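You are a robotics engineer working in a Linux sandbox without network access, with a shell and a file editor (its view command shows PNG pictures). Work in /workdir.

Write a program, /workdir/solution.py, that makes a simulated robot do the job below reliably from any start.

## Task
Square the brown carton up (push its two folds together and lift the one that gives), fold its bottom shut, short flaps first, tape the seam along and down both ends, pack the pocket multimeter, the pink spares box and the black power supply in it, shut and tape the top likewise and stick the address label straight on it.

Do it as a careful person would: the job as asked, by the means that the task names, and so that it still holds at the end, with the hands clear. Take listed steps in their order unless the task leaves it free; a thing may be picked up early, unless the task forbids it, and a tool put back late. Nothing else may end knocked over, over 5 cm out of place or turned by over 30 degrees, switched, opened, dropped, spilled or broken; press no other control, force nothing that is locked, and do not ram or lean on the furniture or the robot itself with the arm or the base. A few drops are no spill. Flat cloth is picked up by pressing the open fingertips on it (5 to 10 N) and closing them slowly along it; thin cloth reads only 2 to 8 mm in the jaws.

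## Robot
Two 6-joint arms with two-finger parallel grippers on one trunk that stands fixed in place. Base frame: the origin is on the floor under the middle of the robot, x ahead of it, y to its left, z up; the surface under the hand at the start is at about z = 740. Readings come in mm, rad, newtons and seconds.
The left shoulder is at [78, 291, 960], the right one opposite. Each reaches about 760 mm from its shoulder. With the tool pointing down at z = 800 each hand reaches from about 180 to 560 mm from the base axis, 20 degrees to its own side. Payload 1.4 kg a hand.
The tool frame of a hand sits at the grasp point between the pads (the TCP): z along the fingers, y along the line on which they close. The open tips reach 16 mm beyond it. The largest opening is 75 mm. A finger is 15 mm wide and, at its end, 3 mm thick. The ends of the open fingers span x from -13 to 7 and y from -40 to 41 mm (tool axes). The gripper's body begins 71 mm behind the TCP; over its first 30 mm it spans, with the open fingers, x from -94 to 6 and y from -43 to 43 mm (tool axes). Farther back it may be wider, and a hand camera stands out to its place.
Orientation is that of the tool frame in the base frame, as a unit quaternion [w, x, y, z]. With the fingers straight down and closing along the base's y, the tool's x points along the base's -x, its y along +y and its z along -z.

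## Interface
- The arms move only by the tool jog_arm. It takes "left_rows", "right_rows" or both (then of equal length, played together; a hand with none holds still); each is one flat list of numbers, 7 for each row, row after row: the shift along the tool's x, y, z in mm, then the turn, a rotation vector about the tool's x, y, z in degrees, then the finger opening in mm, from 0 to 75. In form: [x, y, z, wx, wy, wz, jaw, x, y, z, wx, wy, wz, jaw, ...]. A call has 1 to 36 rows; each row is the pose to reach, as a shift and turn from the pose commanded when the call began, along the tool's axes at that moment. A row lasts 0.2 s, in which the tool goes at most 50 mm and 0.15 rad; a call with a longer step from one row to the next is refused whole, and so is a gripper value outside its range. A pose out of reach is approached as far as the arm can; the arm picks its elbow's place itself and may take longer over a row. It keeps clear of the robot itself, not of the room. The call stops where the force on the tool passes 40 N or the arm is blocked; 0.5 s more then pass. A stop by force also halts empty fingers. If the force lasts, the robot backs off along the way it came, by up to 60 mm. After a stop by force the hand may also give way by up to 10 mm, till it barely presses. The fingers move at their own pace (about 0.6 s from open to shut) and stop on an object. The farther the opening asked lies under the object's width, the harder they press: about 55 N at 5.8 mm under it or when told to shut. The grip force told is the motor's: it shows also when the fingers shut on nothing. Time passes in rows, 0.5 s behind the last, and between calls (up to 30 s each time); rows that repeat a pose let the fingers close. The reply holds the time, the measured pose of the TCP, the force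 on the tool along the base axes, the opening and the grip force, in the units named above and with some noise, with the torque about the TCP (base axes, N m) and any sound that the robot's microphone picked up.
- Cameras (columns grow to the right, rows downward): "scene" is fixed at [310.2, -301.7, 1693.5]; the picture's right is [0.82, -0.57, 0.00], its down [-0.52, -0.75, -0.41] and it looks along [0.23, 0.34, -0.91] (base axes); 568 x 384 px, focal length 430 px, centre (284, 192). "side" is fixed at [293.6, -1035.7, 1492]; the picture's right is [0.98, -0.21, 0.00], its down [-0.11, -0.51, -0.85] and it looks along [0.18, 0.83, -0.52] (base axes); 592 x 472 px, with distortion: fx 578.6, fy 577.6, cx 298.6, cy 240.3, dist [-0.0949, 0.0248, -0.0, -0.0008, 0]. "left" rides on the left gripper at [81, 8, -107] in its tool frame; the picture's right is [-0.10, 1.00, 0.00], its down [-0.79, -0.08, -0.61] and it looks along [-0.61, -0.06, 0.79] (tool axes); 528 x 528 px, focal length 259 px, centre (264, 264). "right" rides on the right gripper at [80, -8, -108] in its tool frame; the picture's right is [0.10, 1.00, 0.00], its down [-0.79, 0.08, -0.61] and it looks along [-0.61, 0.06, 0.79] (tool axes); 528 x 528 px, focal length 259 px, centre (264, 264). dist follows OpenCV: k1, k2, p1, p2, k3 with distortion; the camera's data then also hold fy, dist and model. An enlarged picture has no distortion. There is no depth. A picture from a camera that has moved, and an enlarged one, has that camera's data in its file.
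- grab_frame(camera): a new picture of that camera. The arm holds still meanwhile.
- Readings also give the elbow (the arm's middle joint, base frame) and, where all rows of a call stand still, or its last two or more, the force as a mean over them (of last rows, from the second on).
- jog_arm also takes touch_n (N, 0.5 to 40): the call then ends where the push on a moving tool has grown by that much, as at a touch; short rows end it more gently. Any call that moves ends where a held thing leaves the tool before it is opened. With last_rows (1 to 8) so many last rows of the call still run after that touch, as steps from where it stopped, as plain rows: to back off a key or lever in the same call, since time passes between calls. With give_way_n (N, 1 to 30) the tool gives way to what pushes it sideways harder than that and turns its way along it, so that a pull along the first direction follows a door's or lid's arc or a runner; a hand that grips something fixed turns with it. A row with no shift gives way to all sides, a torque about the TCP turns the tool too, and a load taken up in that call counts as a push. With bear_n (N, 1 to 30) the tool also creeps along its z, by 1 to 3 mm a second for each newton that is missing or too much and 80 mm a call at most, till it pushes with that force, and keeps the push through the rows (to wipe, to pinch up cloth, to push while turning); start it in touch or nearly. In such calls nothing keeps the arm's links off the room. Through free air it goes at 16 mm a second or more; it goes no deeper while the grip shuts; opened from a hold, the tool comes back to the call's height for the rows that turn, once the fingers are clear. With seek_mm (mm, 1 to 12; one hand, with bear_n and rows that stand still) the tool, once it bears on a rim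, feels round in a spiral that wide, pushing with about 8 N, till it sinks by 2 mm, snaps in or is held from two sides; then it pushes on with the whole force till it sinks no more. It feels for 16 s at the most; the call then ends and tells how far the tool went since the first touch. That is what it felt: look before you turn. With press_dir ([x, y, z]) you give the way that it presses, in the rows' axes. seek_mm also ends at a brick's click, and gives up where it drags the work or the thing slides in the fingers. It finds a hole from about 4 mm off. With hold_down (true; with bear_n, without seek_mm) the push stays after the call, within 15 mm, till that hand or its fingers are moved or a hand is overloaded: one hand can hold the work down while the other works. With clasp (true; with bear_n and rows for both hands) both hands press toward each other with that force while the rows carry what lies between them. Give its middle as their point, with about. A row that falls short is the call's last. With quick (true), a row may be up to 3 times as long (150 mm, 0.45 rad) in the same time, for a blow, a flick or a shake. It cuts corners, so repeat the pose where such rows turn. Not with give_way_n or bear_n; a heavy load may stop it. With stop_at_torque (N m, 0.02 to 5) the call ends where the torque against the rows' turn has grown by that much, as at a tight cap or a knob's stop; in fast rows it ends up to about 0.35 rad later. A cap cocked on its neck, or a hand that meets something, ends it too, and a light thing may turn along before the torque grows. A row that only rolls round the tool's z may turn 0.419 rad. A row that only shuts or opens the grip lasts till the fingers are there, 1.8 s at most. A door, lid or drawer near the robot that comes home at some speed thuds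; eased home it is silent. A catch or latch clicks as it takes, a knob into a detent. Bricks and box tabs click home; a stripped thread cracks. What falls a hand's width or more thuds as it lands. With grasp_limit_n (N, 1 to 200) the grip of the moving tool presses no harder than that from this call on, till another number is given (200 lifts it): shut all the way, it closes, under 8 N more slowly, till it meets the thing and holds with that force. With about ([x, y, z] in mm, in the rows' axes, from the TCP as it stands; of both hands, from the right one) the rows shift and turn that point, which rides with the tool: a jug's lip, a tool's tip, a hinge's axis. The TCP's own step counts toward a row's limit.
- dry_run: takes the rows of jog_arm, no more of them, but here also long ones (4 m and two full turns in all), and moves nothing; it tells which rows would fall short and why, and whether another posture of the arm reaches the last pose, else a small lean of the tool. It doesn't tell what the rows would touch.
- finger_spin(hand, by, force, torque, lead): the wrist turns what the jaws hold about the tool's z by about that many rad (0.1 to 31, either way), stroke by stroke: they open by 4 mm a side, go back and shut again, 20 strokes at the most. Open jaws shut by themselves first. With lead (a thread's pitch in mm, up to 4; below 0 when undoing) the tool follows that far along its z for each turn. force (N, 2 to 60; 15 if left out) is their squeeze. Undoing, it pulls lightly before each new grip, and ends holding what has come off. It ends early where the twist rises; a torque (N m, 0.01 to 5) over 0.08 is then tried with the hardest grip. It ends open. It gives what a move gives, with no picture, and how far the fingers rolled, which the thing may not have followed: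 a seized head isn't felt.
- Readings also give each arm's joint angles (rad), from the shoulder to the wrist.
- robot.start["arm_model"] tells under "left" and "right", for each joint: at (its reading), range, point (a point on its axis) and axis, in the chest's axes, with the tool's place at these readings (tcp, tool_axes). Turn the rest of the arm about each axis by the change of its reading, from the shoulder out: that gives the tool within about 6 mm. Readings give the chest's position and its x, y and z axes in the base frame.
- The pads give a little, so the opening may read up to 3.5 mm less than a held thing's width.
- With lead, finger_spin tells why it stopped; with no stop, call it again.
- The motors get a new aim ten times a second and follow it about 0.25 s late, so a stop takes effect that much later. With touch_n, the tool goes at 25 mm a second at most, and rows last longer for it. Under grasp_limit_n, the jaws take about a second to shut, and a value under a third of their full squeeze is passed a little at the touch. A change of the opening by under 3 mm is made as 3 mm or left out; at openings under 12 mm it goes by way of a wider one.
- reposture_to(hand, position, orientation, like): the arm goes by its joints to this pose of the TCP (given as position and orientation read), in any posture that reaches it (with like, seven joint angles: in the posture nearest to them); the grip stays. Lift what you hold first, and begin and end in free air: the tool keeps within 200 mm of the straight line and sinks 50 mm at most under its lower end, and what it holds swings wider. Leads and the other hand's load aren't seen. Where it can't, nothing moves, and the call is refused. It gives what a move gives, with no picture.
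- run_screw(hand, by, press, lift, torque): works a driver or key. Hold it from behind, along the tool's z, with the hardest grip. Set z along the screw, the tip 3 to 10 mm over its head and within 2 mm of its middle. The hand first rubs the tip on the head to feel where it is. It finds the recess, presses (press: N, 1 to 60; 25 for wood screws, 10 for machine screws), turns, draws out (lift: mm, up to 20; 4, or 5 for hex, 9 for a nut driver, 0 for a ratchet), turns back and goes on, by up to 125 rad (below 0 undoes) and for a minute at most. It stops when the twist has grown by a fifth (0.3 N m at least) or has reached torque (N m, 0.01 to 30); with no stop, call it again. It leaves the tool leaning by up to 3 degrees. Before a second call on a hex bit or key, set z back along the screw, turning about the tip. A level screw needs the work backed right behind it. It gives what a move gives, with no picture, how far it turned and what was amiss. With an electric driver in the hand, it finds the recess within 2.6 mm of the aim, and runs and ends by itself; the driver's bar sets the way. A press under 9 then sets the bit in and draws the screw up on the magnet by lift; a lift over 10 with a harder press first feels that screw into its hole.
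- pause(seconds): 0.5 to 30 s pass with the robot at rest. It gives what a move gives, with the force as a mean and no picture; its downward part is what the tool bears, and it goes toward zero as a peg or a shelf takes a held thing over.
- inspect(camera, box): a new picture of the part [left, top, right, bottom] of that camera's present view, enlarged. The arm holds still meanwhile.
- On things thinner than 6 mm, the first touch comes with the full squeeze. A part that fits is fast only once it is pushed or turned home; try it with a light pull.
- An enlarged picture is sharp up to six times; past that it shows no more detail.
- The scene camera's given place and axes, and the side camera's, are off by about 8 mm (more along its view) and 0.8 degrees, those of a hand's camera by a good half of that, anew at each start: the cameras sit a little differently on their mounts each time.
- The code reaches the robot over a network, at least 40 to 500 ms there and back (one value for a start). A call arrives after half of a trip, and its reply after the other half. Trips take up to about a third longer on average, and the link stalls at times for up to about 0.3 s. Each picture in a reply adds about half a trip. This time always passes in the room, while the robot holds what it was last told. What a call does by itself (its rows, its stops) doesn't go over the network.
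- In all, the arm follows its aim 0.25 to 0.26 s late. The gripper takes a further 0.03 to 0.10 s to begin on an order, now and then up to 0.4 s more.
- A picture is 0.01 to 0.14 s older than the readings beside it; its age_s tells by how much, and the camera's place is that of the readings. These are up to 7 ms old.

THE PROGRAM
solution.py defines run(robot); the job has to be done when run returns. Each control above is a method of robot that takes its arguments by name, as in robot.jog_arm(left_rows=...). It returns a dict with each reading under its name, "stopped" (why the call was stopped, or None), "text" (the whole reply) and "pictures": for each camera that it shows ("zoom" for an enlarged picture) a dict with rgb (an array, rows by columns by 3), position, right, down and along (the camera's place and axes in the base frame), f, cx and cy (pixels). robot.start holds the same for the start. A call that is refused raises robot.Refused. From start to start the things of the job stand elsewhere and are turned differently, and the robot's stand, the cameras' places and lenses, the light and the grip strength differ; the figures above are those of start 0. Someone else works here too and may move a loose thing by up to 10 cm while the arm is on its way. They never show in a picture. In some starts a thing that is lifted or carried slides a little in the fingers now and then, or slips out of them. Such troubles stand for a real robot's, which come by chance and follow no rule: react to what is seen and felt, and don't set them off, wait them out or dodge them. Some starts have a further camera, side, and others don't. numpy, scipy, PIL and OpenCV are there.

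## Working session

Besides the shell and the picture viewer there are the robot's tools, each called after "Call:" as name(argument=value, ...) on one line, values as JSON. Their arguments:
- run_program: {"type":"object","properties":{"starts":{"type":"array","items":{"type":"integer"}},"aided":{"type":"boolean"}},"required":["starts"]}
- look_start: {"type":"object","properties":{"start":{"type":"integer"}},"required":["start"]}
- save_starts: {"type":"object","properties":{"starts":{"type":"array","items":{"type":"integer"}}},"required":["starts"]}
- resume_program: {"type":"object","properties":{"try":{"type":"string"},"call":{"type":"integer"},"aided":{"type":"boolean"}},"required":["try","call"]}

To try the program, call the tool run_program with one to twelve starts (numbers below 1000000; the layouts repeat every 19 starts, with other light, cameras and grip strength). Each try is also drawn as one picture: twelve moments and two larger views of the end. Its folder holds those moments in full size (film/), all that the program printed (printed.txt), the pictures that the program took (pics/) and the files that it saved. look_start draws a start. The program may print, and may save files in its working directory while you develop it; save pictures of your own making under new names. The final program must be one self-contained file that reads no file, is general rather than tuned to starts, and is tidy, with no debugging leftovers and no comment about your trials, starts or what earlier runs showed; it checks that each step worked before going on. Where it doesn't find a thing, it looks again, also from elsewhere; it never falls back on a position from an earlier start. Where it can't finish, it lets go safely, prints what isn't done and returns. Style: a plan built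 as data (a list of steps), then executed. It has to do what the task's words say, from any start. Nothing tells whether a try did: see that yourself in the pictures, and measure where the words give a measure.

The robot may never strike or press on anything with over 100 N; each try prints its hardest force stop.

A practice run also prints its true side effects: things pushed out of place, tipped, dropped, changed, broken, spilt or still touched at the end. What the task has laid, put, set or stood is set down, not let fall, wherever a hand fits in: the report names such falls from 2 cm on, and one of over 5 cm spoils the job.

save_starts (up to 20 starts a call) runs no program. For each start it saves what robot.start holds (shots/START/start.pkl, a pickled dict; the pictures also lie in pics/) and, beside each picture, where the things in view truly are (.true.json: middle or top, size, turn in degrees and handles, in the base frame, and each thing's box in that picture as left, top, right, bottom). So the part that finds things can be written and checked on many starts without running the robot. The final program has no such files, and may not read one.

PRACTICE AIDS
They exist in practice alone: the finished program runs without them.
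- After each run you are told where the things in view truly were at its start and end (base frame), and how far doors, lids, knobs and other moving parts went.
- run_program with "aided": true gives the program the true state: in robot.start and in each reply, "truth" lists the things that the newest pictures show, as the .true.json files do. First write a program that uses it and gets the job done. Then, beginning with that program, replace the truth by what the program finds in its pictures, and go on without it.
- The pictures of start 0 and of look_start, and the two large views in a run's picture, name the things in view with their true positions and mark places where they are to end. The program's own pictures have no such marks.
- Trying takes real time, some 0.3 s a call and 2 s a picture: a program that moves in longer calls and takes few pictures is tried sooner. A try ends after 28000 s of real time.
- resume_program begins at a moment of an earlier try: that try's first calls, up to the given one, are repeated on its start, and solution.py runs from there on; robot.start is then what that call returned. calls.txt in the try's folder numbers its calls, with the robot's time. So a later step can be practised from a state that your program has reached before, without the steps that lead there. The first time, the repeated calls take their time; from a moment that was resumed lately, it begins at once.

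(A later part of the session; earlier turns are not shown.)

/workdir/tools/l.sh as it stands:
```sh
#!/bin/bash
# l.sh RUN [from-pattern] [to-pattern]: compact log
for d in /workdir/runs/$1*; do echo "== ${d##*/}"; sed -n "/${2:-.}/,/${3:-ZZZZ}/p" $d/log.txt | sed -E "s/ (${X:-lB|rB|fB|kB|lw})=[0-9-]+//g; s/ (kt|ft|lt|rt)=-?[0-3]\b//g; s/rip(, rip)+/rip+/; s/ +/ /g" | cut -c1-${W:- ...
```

Call:
run_program(starts=[0,7,9,10,16,14], aided=true)

```text
start 0: the program ran to its end; ended at 1382 s after 533 calls; force stops 0; side effects: none; picture: runs/062_start0/film.png
truly, at the start (base frame, mm): pocket multimeter middle [516.0, 271.0, 754.0], turned -132.0 degrees; brown carton inside top [474.0, -66.0, 818.0], turned -89.0 degrees; pink spares box middle [389.0, 198.0, 754.0], turned 136.0 degrees; black power supply middle [501.0, 120.0, 755.0], turned 1.0 degrees; address label middle [629.0, 182.0, 815.0], turned -87.0 degrees; brown carton front bottom flap middle [430.0, -67.0, 742.0], turned to 0.0 degrees (shut 90.0, open 0.0); brown carton left bottom flap middle [433.0, -32.0, 748.0], turned to 0.0 degrees (shut 90.0, open 0.0); brown carton back bottom flap middle [432.0, -217.0, 751.0], turned to 0.0 degrees (shut 90.0, open 0.0); brown carton right bottom flap middle [436.0, -252.0, 744.0], turned to -0.0 degrees (shut 90.0, open 0.0); brown carton left wall middle [516.0, -31.0, 748.0], turned to 2.0 degrees (shut 90.0, open 0.0); brown carton back wall middle [518.0, -216.0, 751.0], turned to 178.0 degrees (shut 90.0, open 0.0); brown carton right wall middle [519.0, -251.0, 744.0], turned to 2.0 degrees (shut 90.0, open 0.0); brown carton left top flap middle [598.0, -29.0, 748.0], turned to 0.0 degrees (shut 90.0, open 0.0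); brown carton front top flap middle [602.0, -65.0, 742.0], turned to 0.0 degrees (shut 90.0, open 0.0); brown carton back top flap middle [605.0, -214.0, 751.0], turned to 0.0 degrees (shut 90.0, open 0.0); brown carton right top flap middle [601.0, -250.0, 744.0], turned to -0.0 degrees (shut 90.0, open 0.0)
truly, at the end (base frame, mm): brown carton middle [498.0, -123.0, 790.0], turned -61.0 degrees; pocket multimeter middle [392.0, -189.0, 762.0], turned 29.0 degrees; brown carton inside top [430.0, -160.0, 748.0], turned -61.0 degrees; pink spares box middle [442.0, -118.0, 761.0], turned -151.0 degrees; black power supply middle [482.0, -201.0, 762.0], turned -150.0 degrees; address label middle [459.0, -152.0, 840.0], turned -151.0 degrees; brown carton back top flap middle [399.0, -184.0, 838.0], turned to 90.2 degrees (shut 90.0, open 0.0); brown carton left top flap middle [398.0, -97.0, 834.0], turned to 90.0 degrees (shut 90.0, open 0.0); brown carton front top flap middle [464.0, -141.0, 838.0], turned to 90.3 degrees (shut 90.0, open 0.0); brown carton right top flap middle [466.0, -228.0, 834.0], turned to 90.0 degrees (shut 90.0, open 0.0); brown carton left wall middle [378.0, -65.0, 790.0], turned to 87.5 degrees (shut 90.0, open 0.0); brown carton back wall middle [366.0, -202.0, 790.0], turned to 92.5 degrees (shut 90.0, open 0.0); brown carton right wall middle [485.0, -261.0, 790.0], turned to 87.5 degrees (shut 90.0, open 0.0); brown carton back bottom flap middle [399.0, -184.0, 742.0], turned to 90.0 degrees (shut 90.0, open 0.0); brown carton left bottom flap middle [398.0, -97.0, 745.0], turned to 89.7 degrees (shut 90.0, open 0.0); brown carton front bottom flap middle [464.0, -141.0, 742.0], turned to 90.0 degrees (shut 90.0, open 0.0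)
truly, parts that move: brown carton front bottom flap turns from 90 (shut) to 0 (open) degrees: 0 at the start, -8.4 to 90.4 on the way, 90 at the end; brown carton left bottom flap turns from 90 (shut) to 0 (open) degrees: 0 at the start, 0 to 152.8 on the way, 89.7 at the end; brown carton back bottom flap turns from 90 (shut) to 0 (open) degrees: 0 at the start, -2.3 to 90.3 on the way, 90 at the end; brown carton right bottom flap turns from 90 (shut) to 0 (open) degrees: -0 at the start, -0 to 140 on the way, 89.7 at the end; brown carton left wall turns from 90 (shut) to 0 (open) degrees: 2 at the start, 2 to 135 on the way, 87.5 at the end; brown carton back wall turns from 90 (shut) to 0 (open) degrees: 178 at the start, 45 to 178 on the way, 92.5 at the end; brown carton right wall turns from 90 (shut) to 0 (open) degrees: 2 at the start, 2 to 135 on the way, 87.5 at the end; brown carton left top flap turns from 90 (shut) to 0 (open) degrees: 0 at the start, 0 to 139.8 on the way, 90 at the end

start 7: the program ran to its end; ended at 1438 s after 531 calls; force stops 0; side effects: none; picture: runs/062_start7/film.png
truly, at the start (base frame, mm): brown carton middle [439.0, -73.0, 742.0], turned -99.0 degrees; pocket multimeter middle [553.0, 270.0, 754.0], turned -11.0 degrees; brown carton inside top [397.0, -66.0, 818.0], turned -99.0 degrees; pink spares box middle [387.0, 138.0, 754.0], turned -158.0 degrees; black power supply middle [516.0, 125.0, 755.0], turned -108.0 degrees; address label middle [668.0, 159.0, 815.0], turned -85.0 degrees; brown carton front bottom flap middle [354.0, -59.0, 742.0], turned to 0.0 degrees (shut 90.0, open 0.0); brown carton left bottom flap middle [363.0, -25.0, 748.0], turned to 0.0 degrees (shut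 90.0, open 0.0); brown carton back bottom flap middle [330.0, -207.0, 751.0], turned to 0.0 degrees (shut 90.0, open 0.0); brown carton left wall middle [445.0, -38.0, 748.0], turned to 2.0 degrees (shut 90.0, open 0.0); brown carton right bottom flap middle [328.0, -242.0, 744.0], turned to -0.0 degrees (shut 90.0, open 0.0); brown carton back wall middle [415.0, -221.0, 751.0], turned to 178.0 degrees (shut 90.0, open 0.0); brown carton right wall middle [409.0, -255.0, 744.0], turned to 2.0 degrees (shut 90.0, open 0.0); brown carton left top flap middle [526.0, -51.0, 748.0], turned to 0.0 degrees (shut 90.0, open 0.0); brown carton front top flap middle [524.0, -87.0, 742.0], turned to 0.0 degrees (shut 90.0, open 0.0); brown carton back top flap middle [500.0, -234.0, 751.0], turned to 0.0 degrees (shut 90.0, open 0.0)
truly, at the end (base frame, mm): brown carton middle [499.0, -122.0, 790.0], turned -60.0 degrees; pocket multimeter middle [394.0, -188.0, 762.0], turned -150.0 degrees; brown carton inside top [433.0, -160.0, 748.0], turned -60.0 degrees; pink spares box middle [443.0, -118.0, 761.0], turned 28.0 degrees; black power supply middle [486.0, -198.0, 762.0], turned -150.0 degrees; address label middle [461.0, -147.0, 840.0], turned -148.0 degrees; brown carton back top flap middle [402.0, -184.0, 838.0], turned to 90.2 degrees (shut 90.0, open 0.0); brown carton front top flap middle [466.0, -141.0, 838.0], turned to 90.3 degrees (shut 90.0, open 0.0); brown carton left top flap middle [399.0, -98.0, 834.0], turned to 90.0 degrees (shut 90.0, open 0.0); brown carton right top flap middle [469.0, -227.0, 834.0], turned to 90.0 degrees (shut 90.0, open 0.0); brown carton back wall middle [369.0, -203.0, 790.0], turned to 92.4 degrees (shut 90.0, open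 0.0); brown carton left wall middle [379.0, -65.0, 790.0], turned to 87.6 degrees (shut 90.0, open 0.0); brown carton right wall middle [489.0, -260.0, 790.0], turned to 87.6 degrees (shut 90.0, open 0.0); brown carton back bottom flap middle [402.0, -184.0, 742.0], turned to 90.0 degrees (shut 90.0, open 0.0); brown carton front bottom flap middle [466.0, -141.0, 742.0], turned to 90.0 degrees (shut 90.0, open 0.0); brown carton left bottom flap middle [399.0, -98.0, 745.0], turned to 89.7 degrees (shut 90.0, open 0.0)
truly, parts that move: brown carton front bottom flap turns from 90 (shut) to 0 (open) degrees: 0 at the start, -9.4 to 90.4 on the way, 90 at the end; brown carton left bottom flap turns from 90 (shut) to 0 (open) degrees: 0 at the start, -0.1 to 149.8 on the way, 89.7 at the end; brown carton back bottom flap turns from 90 (shut) to 0 (open) degrees: 0 at the start, -1.9 to 90.4 on the way, 90 at the end; brown carton left wall turns from 90 (shut) to 0 (open) degrees: 2 at the start, 2 to 135 on the way, 87.6 at the end; brown carton right bottom flap turns from 90 (shut) to 0 (open) degrees: -0 at the start, -0.1 to 142.5 on the way, 89.7 at the end; brown carton back wall turns from 90 (shut) to 0 (open) degrees: 178 at the start, 45 to 178 on the way, 92.4 at the end; brown carton right wall turns from 90 (shut) to 0 (open) degrees: 2 at the start, 2 to 135 on the way, 87.6 at the end; brown carton left top flap turns from 90 (shut) to 0 (open) degrees: 0 at the start, -0.1 to 139.8 on the way, 90 at the end

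start 9: the program ran to its end; ended at 607 s after 228 calls; force stops 0; side effects: none; picture: runs/062_start9/film.png
truly, at the start (base frame, mm): brown carton middle [349.0, -237.0, 742.0], turned -84.0 degrees; pocket multimeter middle [390.0, 99.0, 754.0], turned 103.0 degrees; brown carton inside top [307.0, -241.0, 818.0], turned -84.0 degrees; pink spares box middle [222.0, -18.0, 754.0], turned 26.0 degrees; black power supply middle [363.0, -24.0, 755.0], turned 116.0 degrees; address label middle [498.0, 63.0, 815.0], turned -88.0 degrees; brown carton left wall middle [346.0, -202.0, 748.0], turned to 2.0 degrees (shut 90.0, open 0.0); brown carton left bottom flap middle [263.0, -210.0, 748.0], turned to 0.0 degrees (shut 90.0, open 0.0); brown carton front bottom flap middle [263.0, -245.0, 742.0], turned to 0.0 degrees (shut 90.0, open 0.0); brown carton left top flap middle [428.0, -194.0, 748.0], turned to 0.0 degrees (shut 90.0, open 0.0); brown carton front top flap middle [435.0, -228.0, 742.0], turned to 0.0 degrees (shut 90.0, open 0.0); brown carton back wall middle [364.0, -386.0, 751.0], turned to 178.0 degrees (shut 90.0, open 0.0); brown carton back bottom flap middle [278.0, -394.0, 751.0], turned to 0.0 degrees (shut 90.0, open 0.0); brown carton back top flap middle [450.0, -377.0, 751.0], turned to 0.0 degrees (shut 90.0, open 0.0); brown carton right wall middle [367.0, -421.0, 744.0], turned to 2.0 degrees (shut 90.0, open 0.0); brown carton right bottom flap middle [285.0, -429.0, 744.0], turned to -0.0 degrees (shut 90.0, open 0.0)
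truly, at the end (base frame, mm): brown carton middle [336.0, -205.0, 864.0], turned -51.0 degrees; pocket multimeter middle [390.0, 99.0, 754.0], turned 103.0 degrees; brown carton inside top [396.0, -157.0, 906.0], turned -51.0 degrees; pink spares box middle [239.0, 133.0, 754.0], turned 30.0 degrees; black power supply middle [359.0, 182.0, 755.0], turned 110.0 degrees; address label middle [498.0, 63.0, 815.0], turned -88.0 degrees; blue tape gun middle [605.0, -482.0, 769.0], turned 100.0 degrees; carton leaflet middle [730.0, -280.0, 873.0], turned -83.0 degrees; brown carton right wall middle [467.0, -245.0, 864.0], turned to 89.3 degrees (shut 90.0, open 0.0); brown carton right top flap middle [466.0, -245.0, 782.0], turned to 0.0 degrees (shut 90.0, open 0.0); brown carton right bottom flap middle [443.0, -215.0, 910.0], turned to 87.6 degrees (shut 90.0, open 0.0); brown carton front top flap middle [337.0, -205.0, 778.0], turned to 0.8 degrees (shut 90.0, open 0.0); brown carton front bottom flap middle [360.0, -186.0, 936.0], turned to 51.9 degrees (shut 90.0, open 0.0); brown carton back bottom flap middle [434.0, -129.0, 935.0], turned to 53.0 degrees (shut 90.0, open 0.0); brown carton back wall middle [458.0, -110.0, 864.0], turned to 90.7 degrees (shut 90.0, open 0.0); brown carton back top flap middle [456.0, -111.0, 778.0], turned to 2.1 degrees (shut 90.0, open 0.0)
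truly, parts that move: brown carton left wall turns from 90 (shut) to 0 (open) degrees: 2 at the start, 2 to 135 on the way, 89.3 at the end; brown carton left bottom flap turns from 90 (shut) to 0 (open) degrees: 0 at the start, 0 to 148 on the way, 87.6 at the end; brown carton front bottom flap turns from 90 (shut) to 0 (open) degrees: 0 at the start, -9.2 to 88.7 on the way, 51.9 at the end; brown carton left top flap turns from 90 (shut) to 0 (open) degrees: 0 at the start, 0 to 0 on the way, -0 at the end; brown carton front top flap turns from 90 (shut) to 0 (open) degrees: 0 at the start, 0 to 1.4 on the way, 0.8 at the end; brown carton back wall turns from 90 (shut) to 0 (open) degrees: 178 at the start, 45 to 178 on the way, 90.7 at the end; brown carton back bottom flap turns from 90 (shut) to 0 (open) degrees: 0 at the start, -2.6 to 90.3 on the way, 53 at the end; brown carton back top flap turns from 90 (shut) to 0 (open) degrees: 0 at the start, 0 to 2.5 on the way, 2.1 at the end
fold the bottom's short flaps: a hand was stopped: stopped in row 9 (left hand): the arm was blocked (hand on the other arm); the commanded pose is now the measured one
tape the bottom: a hand was stopped: stopped in row 17 (right hand): the held thing left the tool; the commanded pose is now the measured one
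tape the bottom: the tape gun has been moved

start 10: the program ran to its end; ended at 1485 s after 565 calls; force stops 0; side effects: none; picture: runs/062_start10/film.png
truly, at the start (base frame, mm): brown carton middle [430.0, -145.0, 742.0], turned -79.0 degrees; pocket multimeter middle [382.0, 202.0, 754.0], turned -12.0 degrees; brown carton inside top [389.0, -154.0, 818.0], turned -79.0 degrees; pink spares box middle [331.0, 70.0, 754.0], turned -5.0 degrees; black power supply middle [424.0, 75.0, 755.0], turned 140.0 degrees; address label middle [557.0, 225.0, 815.0], turned -106.0 degrees; brown carton left bottom flap middle [343.0, -127.0, 748.0], turned to 0.0 degrees (shut 90.0, open 0.0); brown carton front bottom flap middle [346.0, -162.0, 742.0], turned to 0.0 degrees (shut 90.0, open 0.0); brown carton left wall middle [423.0, -111.0, 748.0], turned to 2.0 degrees (shut 90.0, open 0.0); brown carton left top flap middle [504.0, -95.0, 748.0], turned to 0.0 degrees (shut 90.0, open 0.0); brown carton front top flap middle [515.0, -129.0, 742.0], turned to 0.0 degrees (shut 90.0, open 0.0); brown carton back bottom flap middle [374.0, -309.0, 751.0], turned to 0.0 degrees (shut 90.0, open 0.0); brown carton back wall middle [459.0, -293.0, 751.0], turned to 178.0 degrees (shut 90.0, open 0.0); label feeder middle [582.0, 218.0, 777.0], turned -106.0 degrees; brown carton right bottom flap middle [385.0, -343.0, 744.0], turned to -0.0 degrees (shut 90.0, open 0.0); brown carton right wall middle [466.0, -327.0, 744.0], turned to 2.0 degrees (shut 90.0, open 0.0)
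truly, at the end (base frame, mm): brown carton middle [489.0, -125.0, 790.0], turned -59.0 degrees; pocket multimeter middle [383.0, -191.0, 762.0], turned -149.0 degrees; brown carton inside top [422.0, -164.0, 748.0], turned -59.0 degrees; pink spares box middle [428.0, -117.0, 761.0], turned -149.0 degrees; black power supply middle [312.0, -436.0, 755.0], turned 48.0 degrees; address label middle [557.0, 225.0, 815.0], turned -106.0 degrees; blue tape gun middle [467.0, -555.0, 769.0], turned 42.0 degrees; brown carton right wall middle [481.0, -262.0, 790.0], turned to 87.8 degrees (shut 90.0, open 0.0); brown carton right top flap middle [460.0, -230.0, 834.0], turned to 90.0 degrees (shut 90.0, open 0.0); brown carton right bottom flap middle [460.0, -230.0, 745.0], turned to 89.7 degrees (shut 90.0, open 0.0); brown carton back wall middle [359.0, -208.0, 790.0], turned to 92.2 degrees (shut 90.0, open 0.0); brown carton back top flap middle [392.0, -188.0, 838.0], turned to 90.3 degrees (shut 90.0, open 0.0); label feeder middle [582.0, 218.0, 777.0], turned -106.0 degrees; brown carton back bottom flap middle [392.0, -188.0, 742.0], turned to 90.0 degrees (shut 90.0, open 0.0)
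truly, parts that move: brown carton left bottom flap turns from 90 (shut) to 0 (open) degrees: 0 at the start, 0 to 150.9 on the way, 89.7 at the end; brown carton front bottom flap turns from 90 (shut) to 0 (open) degrees: 0 at the start, -8 to 90.4 on the way, 90 at the end; brown carton left wall turns from 90 (shut) to 0 (open) degrees: 2 at the start, 2 to 135 on the way, 87.8 at the end; brown carton left top flap turns from 90 (shut) to 0 (open) degrees: 0 at the start, 0 to 139.7 on the way, 90 at the end; brown carton front top flap turns from 90 (shut) to 0 (open) degrees: 0 at the start, -1.7 to 90.4 on the way, 90.3 at the end; brown carton back bottom flap turns from 90 (shut) to 0 (open) degrees: 0 at the start, -2.2 to 90.3 on the way, 90 at the end; brown carton back wall turns from 90 (shut) to 0 (open) degrees: 178 at the start, 45 to 178 on the way, 92.2 at the end; brown carton right bottom flap turns from 90 (shut) to 0 (open) degrees: -0 at the start, -0 to 138.9 on the way, 89.7 at the end
pack the black power supply: a hand was stopped: stopped in row 5 (right hand): the held thing left the tool; the commanded pose is now the measured one
tape the top: there is tape missing on the left end
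put the tape gun back: a hand was stopped: stopped in row 5 (right hand): the held thing left the tool; the commanded pose is now the measured one

start 16: the program ran to its end; ended at 1099 s after 400 calls; force stops 1, the hardest at 66 N; side effects: none; picture: runs/062_start16/film.png
truly, at the start (base frame, mm): pocket multimeter middle [457.0, 198.0, 754.0], turned -113.0 degrees; brown carton inside top [332.0, -247.0, 818.0], turned -73.0 degrees; pink spares box middle [360.0, 77.0, 754.0], turned 102.0 degrees; black power supply middle [459.0, 17.0, 755.0], turned 12.0 degrees; address label middle [602.0, 72.0, 815.0], turned -71.0 degrees; brown carton left wall middle [362.0, -201.0, 748.0], turned to 2.0 degrees (shut 90.0, open 0.0); brown carton left bottom flap middle [283.0, -226.0, 748.0], turned to 0.0 degrees (shut 90.0, open 0.0); brown carton left top flap middle [441.0, -177.0, 748.0], turned to 0.0 degrees (shut 90.0, open 0.0); brown carton front bottom flap middle [290.0, -260.0, 742.0], turned to 0.0 degrees (shut 90.0, open 0.0); brown carton front top flap middle [455.0, -210.0, 742.0], turned to 0.0 degrees (shut 90.0, open 0.0); brown carton back wall middle [416.0, -378.0, 751.0], turned to 178.0 degrees (shut 90.0, open 0.0); brown carton back bottom flap middle [334.0, -404.0, 751.0], turned to 0.0 degrees (shut 90.0, open 0.0); brown carton back top flap middle [499.0, -353.0, 751.0], turned to 0.0 degrees (shut 90.0, open 0.0); carton leaflet middle [702.0, -235.0, 873.0], turned -85.0 degrees; label feeder middle [627.0, 81.0, 777.0], turned -71.0 degrees
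truly, at the end (base frame, mm): brown carton middle [346.0, -209.0, 864.0], turned -57.0 degrees; pocket multimeter middle [384.0, 35.0, 754.0], turned -131.0 degrees; brown carton inside top [410.0, -166.0, 906.0], turned -57.0 degrees; pink spares box middle [357.0, 135.0, 754.0], turned 110.0 degrees; black power supply middle [482.0, 86.0, 755.0], turned -69.0 degrees; address label middle [602.0, 72.0, 815.0], turned -71.0 degrees; brown carton front bottom flap middle [378.0, -188.0, 912.0], turned to 90.3 degrees (shut 90.0, open 0.0); brown carton left bottom flap middle [370.0, -108.0, 907.0], turned to 91.5 degrees (shut 90.0, open 0.0); brown carton back bottom flap middle [446.0, -150.0, 912.0], turned to 90.3 degrees (shut 90.0, open 0.0); brown carton right bottom flap middle [454.0, -230.0, 908.0], turned to 90.0 degrees (shut 90.0, open 0.0); brown carton left wall middle [350.0, -76.0, 864.0], turned to 87.4 degrees (shut 90.0, open 0.0); brown carton back wall middle [478.0, -129.0, 864.0], turned to 92.6 degrees (shut 90.0, open 0.0); brown carton right wall middle [473.0, -262.0, 864.0], turned to 87.4 degrees (shut 90.0, open 0.0); brown carton front top flap middle [346.0, -209.0, 778.0], turned to -0.6 degrees (shut 90.0, open 0.0); brown carton left top flap middle [355.0, -84.0, 783.0], turned to 14.7 degrees (shut 90.0, open 0.0); brown carton back top flap middle [477.0, -130.0, 778.0], turned to 1.4 degrees (shut 90.0, open 0.0)
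truly, parts that move: brown carton left wall turns from 90 (shut) to 0 (open) degrees: 2 at the start, 2 to 135 on the way, 87.4 at the end; brown carton left bottom flap turns from 90 (shut) to 0 (open) degrees: 0 at the start, 0 to 151.3 on the way, 91.5 at the end; brown carton left top flap turns from 90 (shut) to 0 (open) degrees: 0 at the start, 0 to 33.2 on the way, 14.7 at the end; brown carton front bottom flap turns from 90 (shut) to 0 (open) degrees: 0 at the start, -7.6 to 90.4 on the way, 90.3 at the end; brown carton front top flap turns from 90 (shut) to 0 (open) degrees: 0 at the start, -1.3 to 1.4 on the way, -0.6 at the end; brown carton back wall turns from 90 (shut) to 0 (open) degrees: 178 at the start, 45 to 178 on the way, 92.6 at the end; brown carton back bottom flap turns from 90 (shut) to 0 (open) degrees: 0 at the start, -2.2 to 90.3 on the way, 90.3 at the end; brown carton back top flap turns from 90 (shut) to 0 (open) degrees: 0 at the start, 0 to 2.4 on the way, 1.4 at the end
pack the pocket multimeter: a hand was stopped: stopped in row 7 (right hand): the force on the tool passed its limit at 66 N (the readings are from after the stop); the commanded pose is now the measured one
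slide the carton to the work place: the carton is not to be seen
slide the carton to the work place: the carton is not to be seen

start 14: the program ran to its end; ended at 1417 s after 568 calls; force stops 0; side effects: none; picture: runs/062_start14/film.png
truly, at the start (base frame, mm): pocket multimeter middle [423.0, 127.0, 754.0], turned -112.0 degrees; brown carton inside top [388.0, -236.0, 818.0], turned -85.0 degrees; pink spares box middle [405.0, 15.0, 754.0], turned -87.0 degrees; black power supply middle [630.0, -21.0, 755.0], turned 140.0 degrees; address label middle [544.0, 130.0, 815.0], turned -96.0 degrees; brown carton left bottom flap middle [345.0, -204.0, 748.0], turned to 0.0 degrees (shut 90.0, open 0.0); brown carton front bottom flap middle [344.0, -240.0, 742.0], turned to 0.0 degrees (shut 90.0, open 0.0); brown carton left wall middle [427.0, -197.0, 748.0], turned to 2.0 degrees (shut 90.0, open 0.0); brown carton back bottom flap middle [357.0, -389.0, 751.0], turned to 0.0 degrees (shut 90.0, open 0.0); brown carton back wall middle [443.0, -382.0, 751.0], turned to 178.0 degrees (shut 90.0, open 0.0); brown carton left top flap middle [509.0, -190.0, 748.0], turned to 0.0 degrees (shut 90.0, open 0.0); brown carton right bottom flap middle [364.0, -424.0, 744.0], turned to -0.0 degrees (shut 90.0, open 0.0); brown carton front top flap middle [516.0, -225.0, 742.0], turned to 0.0 degrees (shut 90.0, open 0.0); brown carton right wall middle [446.0, -417.0, 744.0], turned to 2.0 degrees (shut 90.0, open 0.0); brown carton back top flap middle [529.0, -374.0, 751.0], turned to 0.0 degrees (shut 90.0, open 0.0); brown carton right top flap middle [528.0, -409.0, 744.0], turned to -0.0 degrees (shut 90.0, open 0.0)
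truly, at the end (base frame, mm): brown carton middle [489.0, -122.0, 790.0], turned -60.0 degrees; pocket multimeter middle [385.0, -190.0, 762.0], turned 30.0 degrees; brown carton inside top [423.0, -161.0, 748.0], turned -60.0 degrees; pink spares box middle [433.0, -118.0, 761.0], turned 31.0 degrees; black power supply middle [478.0, -199.0, 762.0], turned 33.0 degrees; address label middle [451.0, -148.0, 840.0], turned -149.0 degrees; brown carton back top flap middle [393.0, -186.0, 838.0], turned to 90.2 degrees (shut 90.0, open 0.0); brown carton left top flap middle [388.0, -99.0, 834.0], turned to 90.0 degrees (shut 90.0, open 0.0); brown carton front top flap middle [456.0, -141.0, 838.0], turned to 90.3 degrees (shut 90.0, open 0.0); brown carton right top flap middle [460.0, -228.0, 834.0], turned to 90.0 degrees (shut 90.0, open 0.0); brown carton back wall middle [360.0, -205.0, 790.0], turned to 92.6 degrees (shut 90.0, open 0.0); brown carton left wall middle [368.0, -67.0, 790.0], turned to 87.4 degrees (shut 90.0, open 0.0); brown carton right wall middle [481.0, -260.0, 790.0], turned to 87.4 degrees (shut 90.0, open 0.0); brown carton back bottom flap middle [393.0, -186.0, 742.0], turned to 90.0 degrees (shut 90.0, open 0.0); brown carton left bottom flap middle [388.0, -99.0, 745.0], turned to 89.7 degrees (shut 90.0, open 0.0); brown carton front bottom flap middle [456.0, -141.0, 742.0], turned to 90.0 degrees (shut 90.0, open 0.0)
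truly, parts that move: brown carton left bottom flap turns from 90 (shut) to 0 (open) degrees: 0 at the start, 0 to 152.7 on the way, 89.7 at the end; brown carton front bottom flap turns from 90 (shut) to 0 (open) degrees: 0 at the start, -8.2 to 90.4 on the way, 90 at the end; brown carton left wall turns from 90 (shut) to 0 (open) degrees: 2 at the start, 2 to 135 on the way, 87.4 at the end; brown carton back bottom flap turns from 90 (shut) to 0 (open) degrees: 0 at the start, -2.4 to 90.4 on the way, 90 at the end; brown carton back wall turns from 90 (shut) to 0 (open) degrees: 178 at the start, 45 to 178 on the way, 92.6 at the end; brown carton left top flap turns from 90 (shut) to 0 (open) degrees: 0 at the start, 0 to 139.8 on the way, 90 at the end; brown carton right bottom flap turns from 90 (shut) to 0 (open) degrees: -0 at the start, -0 to 142.1 on the way, 89.7 at the end; brown carton front top flap turns from 90 (shut) to 0 (open) degrees: 0 at the start, -1.6 to 90.4 on the way, 90.3 at the end
```

```bash
cd /workdir
tools/l.sh 062_start9 'MARK slid'; tools/l.sh 062_start16 'MARK tape'
```

```text
== 062_start9
== 062_start16
MARK tape call 256 t=704
 see box p78 e0.47 d0.4 moved [4.4 0.2] err [-1.9 -0.3] -0.0 skew 3/3 [90 90 90 90] 1s
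roll lm-3,12,-16 F-10,14,-2 rm10,-6,2 F11,-14,4 C 335 -216 865 -52 90
roll lm-6,8,-15 F-7,7,-3 rm6,-4,-1 F4,-9,1 C 344 -218 881 -48 92
roll lm-4,7,-14 F-8,10,-3 rm4,-8,-5 F6,-10,0 C 370 -200 911 -54 87
roll lm-3,7,-8 F-8,12,1 rm0,-8,-2 F4,-11,2 C 408 -171 866 -61 90
roll lm0,0,-2 F1,-1,-1 rm-2,-2,-2 F1,0,0 C 409 -169 864 -61 90
 see box p80 e0.24 d0.3 UNSURE moved [50.3 0.7] err [ 4.3 31.4] -0.4 skew 1/3 [ 2 0 0 -1] 1s
 see box p80 e0.22 d0.3 UNSURE moved [15. 0.3] err [-0.1 -3.6] -0.8 skew 0/3 [-1 -1 1 -2] 1s
 see box p82 e0.25 d0.2 UNSURE moved [66.3 0.9] err [16.8 45.6] -0.2 skew -3/3 [-1 1 -1 0] 1s
 see box p82 e0.35 d0.2 moved [16.4 1.4] err [-0.2 -2.2] 0.3 skew 0/3 [ 0 -1 -1 -1] 1s
MARK up call 276 t=762
 see box p84 e0.41 d0.4 moved [3. 0.1] err [-0.7 0.7] 0.4 skew -2/3 [ 0 -1 -3 -1] 1s
slid lm3,-3,2 F-2,4,-3 rm-4,2,2 F4,-4,0 lt=28 C 361 -199 894 -61 93
 see box p86 e0.25 d0.2 UNSURE moved [3.6 3.3] err [ 3.4 -0.5] 0.2 skew 3/3 [ 0 0 -3 2] lt=12 1s
 see box p88 e0.24 d0.3 UNSURE moved [2.2 3.3] err [-1.1 -0.9] 0.2 skew 2/3 [ 0 -2 -2 0] lt=12 1s
 see box p90 e0.26 d0.3 UNSURE moved [3. 1.9] err [-0.9 -5.2] -1.2 skew -0/3 [ 0 -3 -1 -2] lt=12 1s
MARK slid call 297 t=821
 see multimeter p92 e0.52 c0.44 d0.2 moved [2.7 0.2] err [-2.9 2.2] -0.3
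took pocket multimeter 54.8 lm0,0,-1 F0,0,0 rm-1,1,-1 F-1,0,0 lt=12 C 354 -206 864 -57 90
held 59.9 [-0.4 -0.1 1.6] -0.1 lm0,0,-2 F0,0,-2 rm-1,1,-1 F-1,0,0 lt=12 C 354 -206 864 -57 90
held 48.1 [ 0.2 -0.1 -0.2] 1.2 lm0,0,0 F-2,1,-1 rm-1,1,-1 F0,0,0 lt=12 C 354 -206 864 -57 90
 see multimeter p95 e0.51 c0.45 d0.2 moved [1.6 0.1] err [-2.7 1.4] -0.2
 see multimeter p96 e0.51 c0.61 d0.3 moved [3.8 0. ] err [1.1 1.1] -0.3
took pocket multimeter 54.8 lm0,1,-2 F1,0,0 rm0,0,-1 F0,0,0 lt=12 C 354 -206 864 -57 90
held 80.1 [ 0.6 0.1 -0.1] -0.6 lm0,1,-2 F0,0,0 rm0,-1,-1 F1,1,-2 lt=12 C 354 -206 864 -57 90
 see box p98 e0.23 d0.6 UNSURE moved [60.7 0.2] err [-1.8 55.6] -1.4 skew -5/3 [ 0 -3 -2 -1] lt=12 1s
 see box p99 e0.33 d0.9 moved [5. 0.8] err [-1.4 -0.1] -0.4 skew 1/3 [ 0 -2 -2 0] lt=12 1s
held 82.0 [ 0.6 -0.1 0.5] -1.0 lm0,1,-2 F1,-1,0 rm-1,0,0 F0,0,-1 lt=12 C 354 -206 864 -57 90
 !! call 329 stopped in row 7 (right hand): the force on the tool passed its limit at 66 N (the readings are from after the stop); the comma
TROUBLE pm a hand was stopped: stopped in row 7 (right hand): the force on the tool passed its limit at 66 N (the readings are from after th
 at lm0,1,-2 F-1,0,-1 rm0,0,0 F-1,0,6 lt=12 C 355 -204 864 -57 90
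MARK trouble1 call 330 t=905
held 71.7 [ 0.7 0.3 -2.2] -2.4 lm-1,2,-2 F-1,0,0 rm-1,0,-1 F-1,0,-1 lt=12 C 355 -205 864 -57 90
 see multimeter p103 e0.52 c0.61 d0.2 moved [2.1 1.2] err [2.3 1.3] -0.5
 see box p104 e0.20 d0.3 UNSURE moved [3.7 0.7] err [-1.7 -5.1] -1.1 skew 0/3 [ 0 -1 2 -1] lt=12 2s
 see box p104 e0.20 d0.3 UNSURE moved [3.8 0.8] err [-1.7 -5.3] -1.1 skew 0/3 [ 0 -1 2 -2] lt=12 2s
 see box p104 e0.26 d0.2 UNSURE moved [43. 0.1] err [13.5 38.9] -0.3 skew -2/3 [-3 0 71 67] lt=12 2s
 see box p104 e0.25 d0.3 UNSURE moved [22.2 2.6] err [ -1. -23.7] 2.2 skew -10/3 [-1 15 30 3] lt=12 2s
 see box p106 e0.35 d0.3 moved [2.5 1. ] err [-2.8 -3.4] 0.6 skew 3/3 [ 0 -2 0 -1] lt=12 2s
 see box p106 e0.35 d0.3 moved [2.5 1. ] err [-2.8 -3.4] 0.6 skew 3/3 [ 0 -2 0 -1] lt=12 2s
 see box p106 e0.25 d0.4 UNSURE moved [46.2 0. ] err [ 5.1 44.2] -0.4 skew -0/3 [-2 0 0 43] lt=12 2s
 see box p106 e0.22 d0.4 UNSURE moved [11.8 0.5] err [ 3.5 -12.6] -0.9 skew 1/3 [10 10 0 3] lt=12 2s
 see box p108 e0.24 d0.4 UNSURE moved [2.7 0.4] err [-0.9 -1.4] 0.3 skew -0/3 [ 1 -2 -1 -1] lt=12 1s
 see box p110 e0.18 d0.3 UNSURE moved [2.8 0.6] err [-2.4 -0.6] 0.1 skew 0/3 [ 1 -3 0 -1] lt=12 1s
 see box p112 e0.20 d0.2 UNSURE moved [9.1 0.1] err [-4.1 5.6] 0.5 skew 4/3 [ 0 -2 -4 2] lt=12 1s
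 see box p114 e0.25 d0.3 UNSURE moved [7.6 0.6] err [-4.1 4.1] 0.0 skew 3/3 [ 0 -2 -3 2] lt=12 2s
TROUBLE slid the carton is not to be seen @slide_carton:531
 at lm1,0,-2 F1,-1,1 rm-1,0,0 F1,0,0 lt=12 C 355 -205 864 -57 90
MARK trouble2 call 367 t=1008
 see box p117 e0.28 d0.2 moved [0.7 1. ] err [-2.5 -4. ] -0.4 skew 3/3 [ 0 -2 1 -2] lt=12 2s
 see box p117 e0.28 d0.2 moved [0.7 1. ] err [-2.6 -4. ] -0.4 skew 3/3 [ 0 -2 1 -2] lt=12 2s
 see box p117 e0.18 d0.4 UNSURE moved [19.9 0.7] err [ 10.5 -17.7] -0.1 skew -3/3 [-5 0 64 57] lt=12 2s
 see box p117 e0.16 d0.3 UNSURE moved [19.2 0.4] err [ 11. -17.1] 0.2 skew 4/3 [ 0 1 0 30] lt=12 1s
 see box p119 e0.32 d0.4 moved [2.9 0.6] err [-1.3 -1.4] 0.2 skew 0/3 [ 0 -2 -2 -2] lt=12 1s
slid lm2,-1,2 F-2,3,-1 rm-4,0,0 F4,-4,-1 lt=29 C 350 -202 885 -61 92
 see box p121 e0.20 d0.2 UNSURE moved [7.5 3.3] err [-1.6 0.1] 0.2 skew 1/3 [ 0 -2 -1 -1] lt=15 1s
 see box p123 e0.21 d0.2 UNSURE moved [7.3 2.6] err [ 1.4 -1.2] -0.5 skew 3/3 [-2 -1 -1 -1] lt=15 1s
 see box p125 e0.24 d0.2 UNSURE moved [3.8 3. ] err [3.7 2. ] -0.1 skew 2/3 [-1 2 -3 0] lt=15 2s
TROUBLE slid the carton is not to be seen @slide_carton:544
 at lm1,1,-1 F0,0,0 rm0,0,-1 F1,0,1 lt=15 C 346 -209 864 -57 90
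MARK trouble3 call 400 t=1095
```

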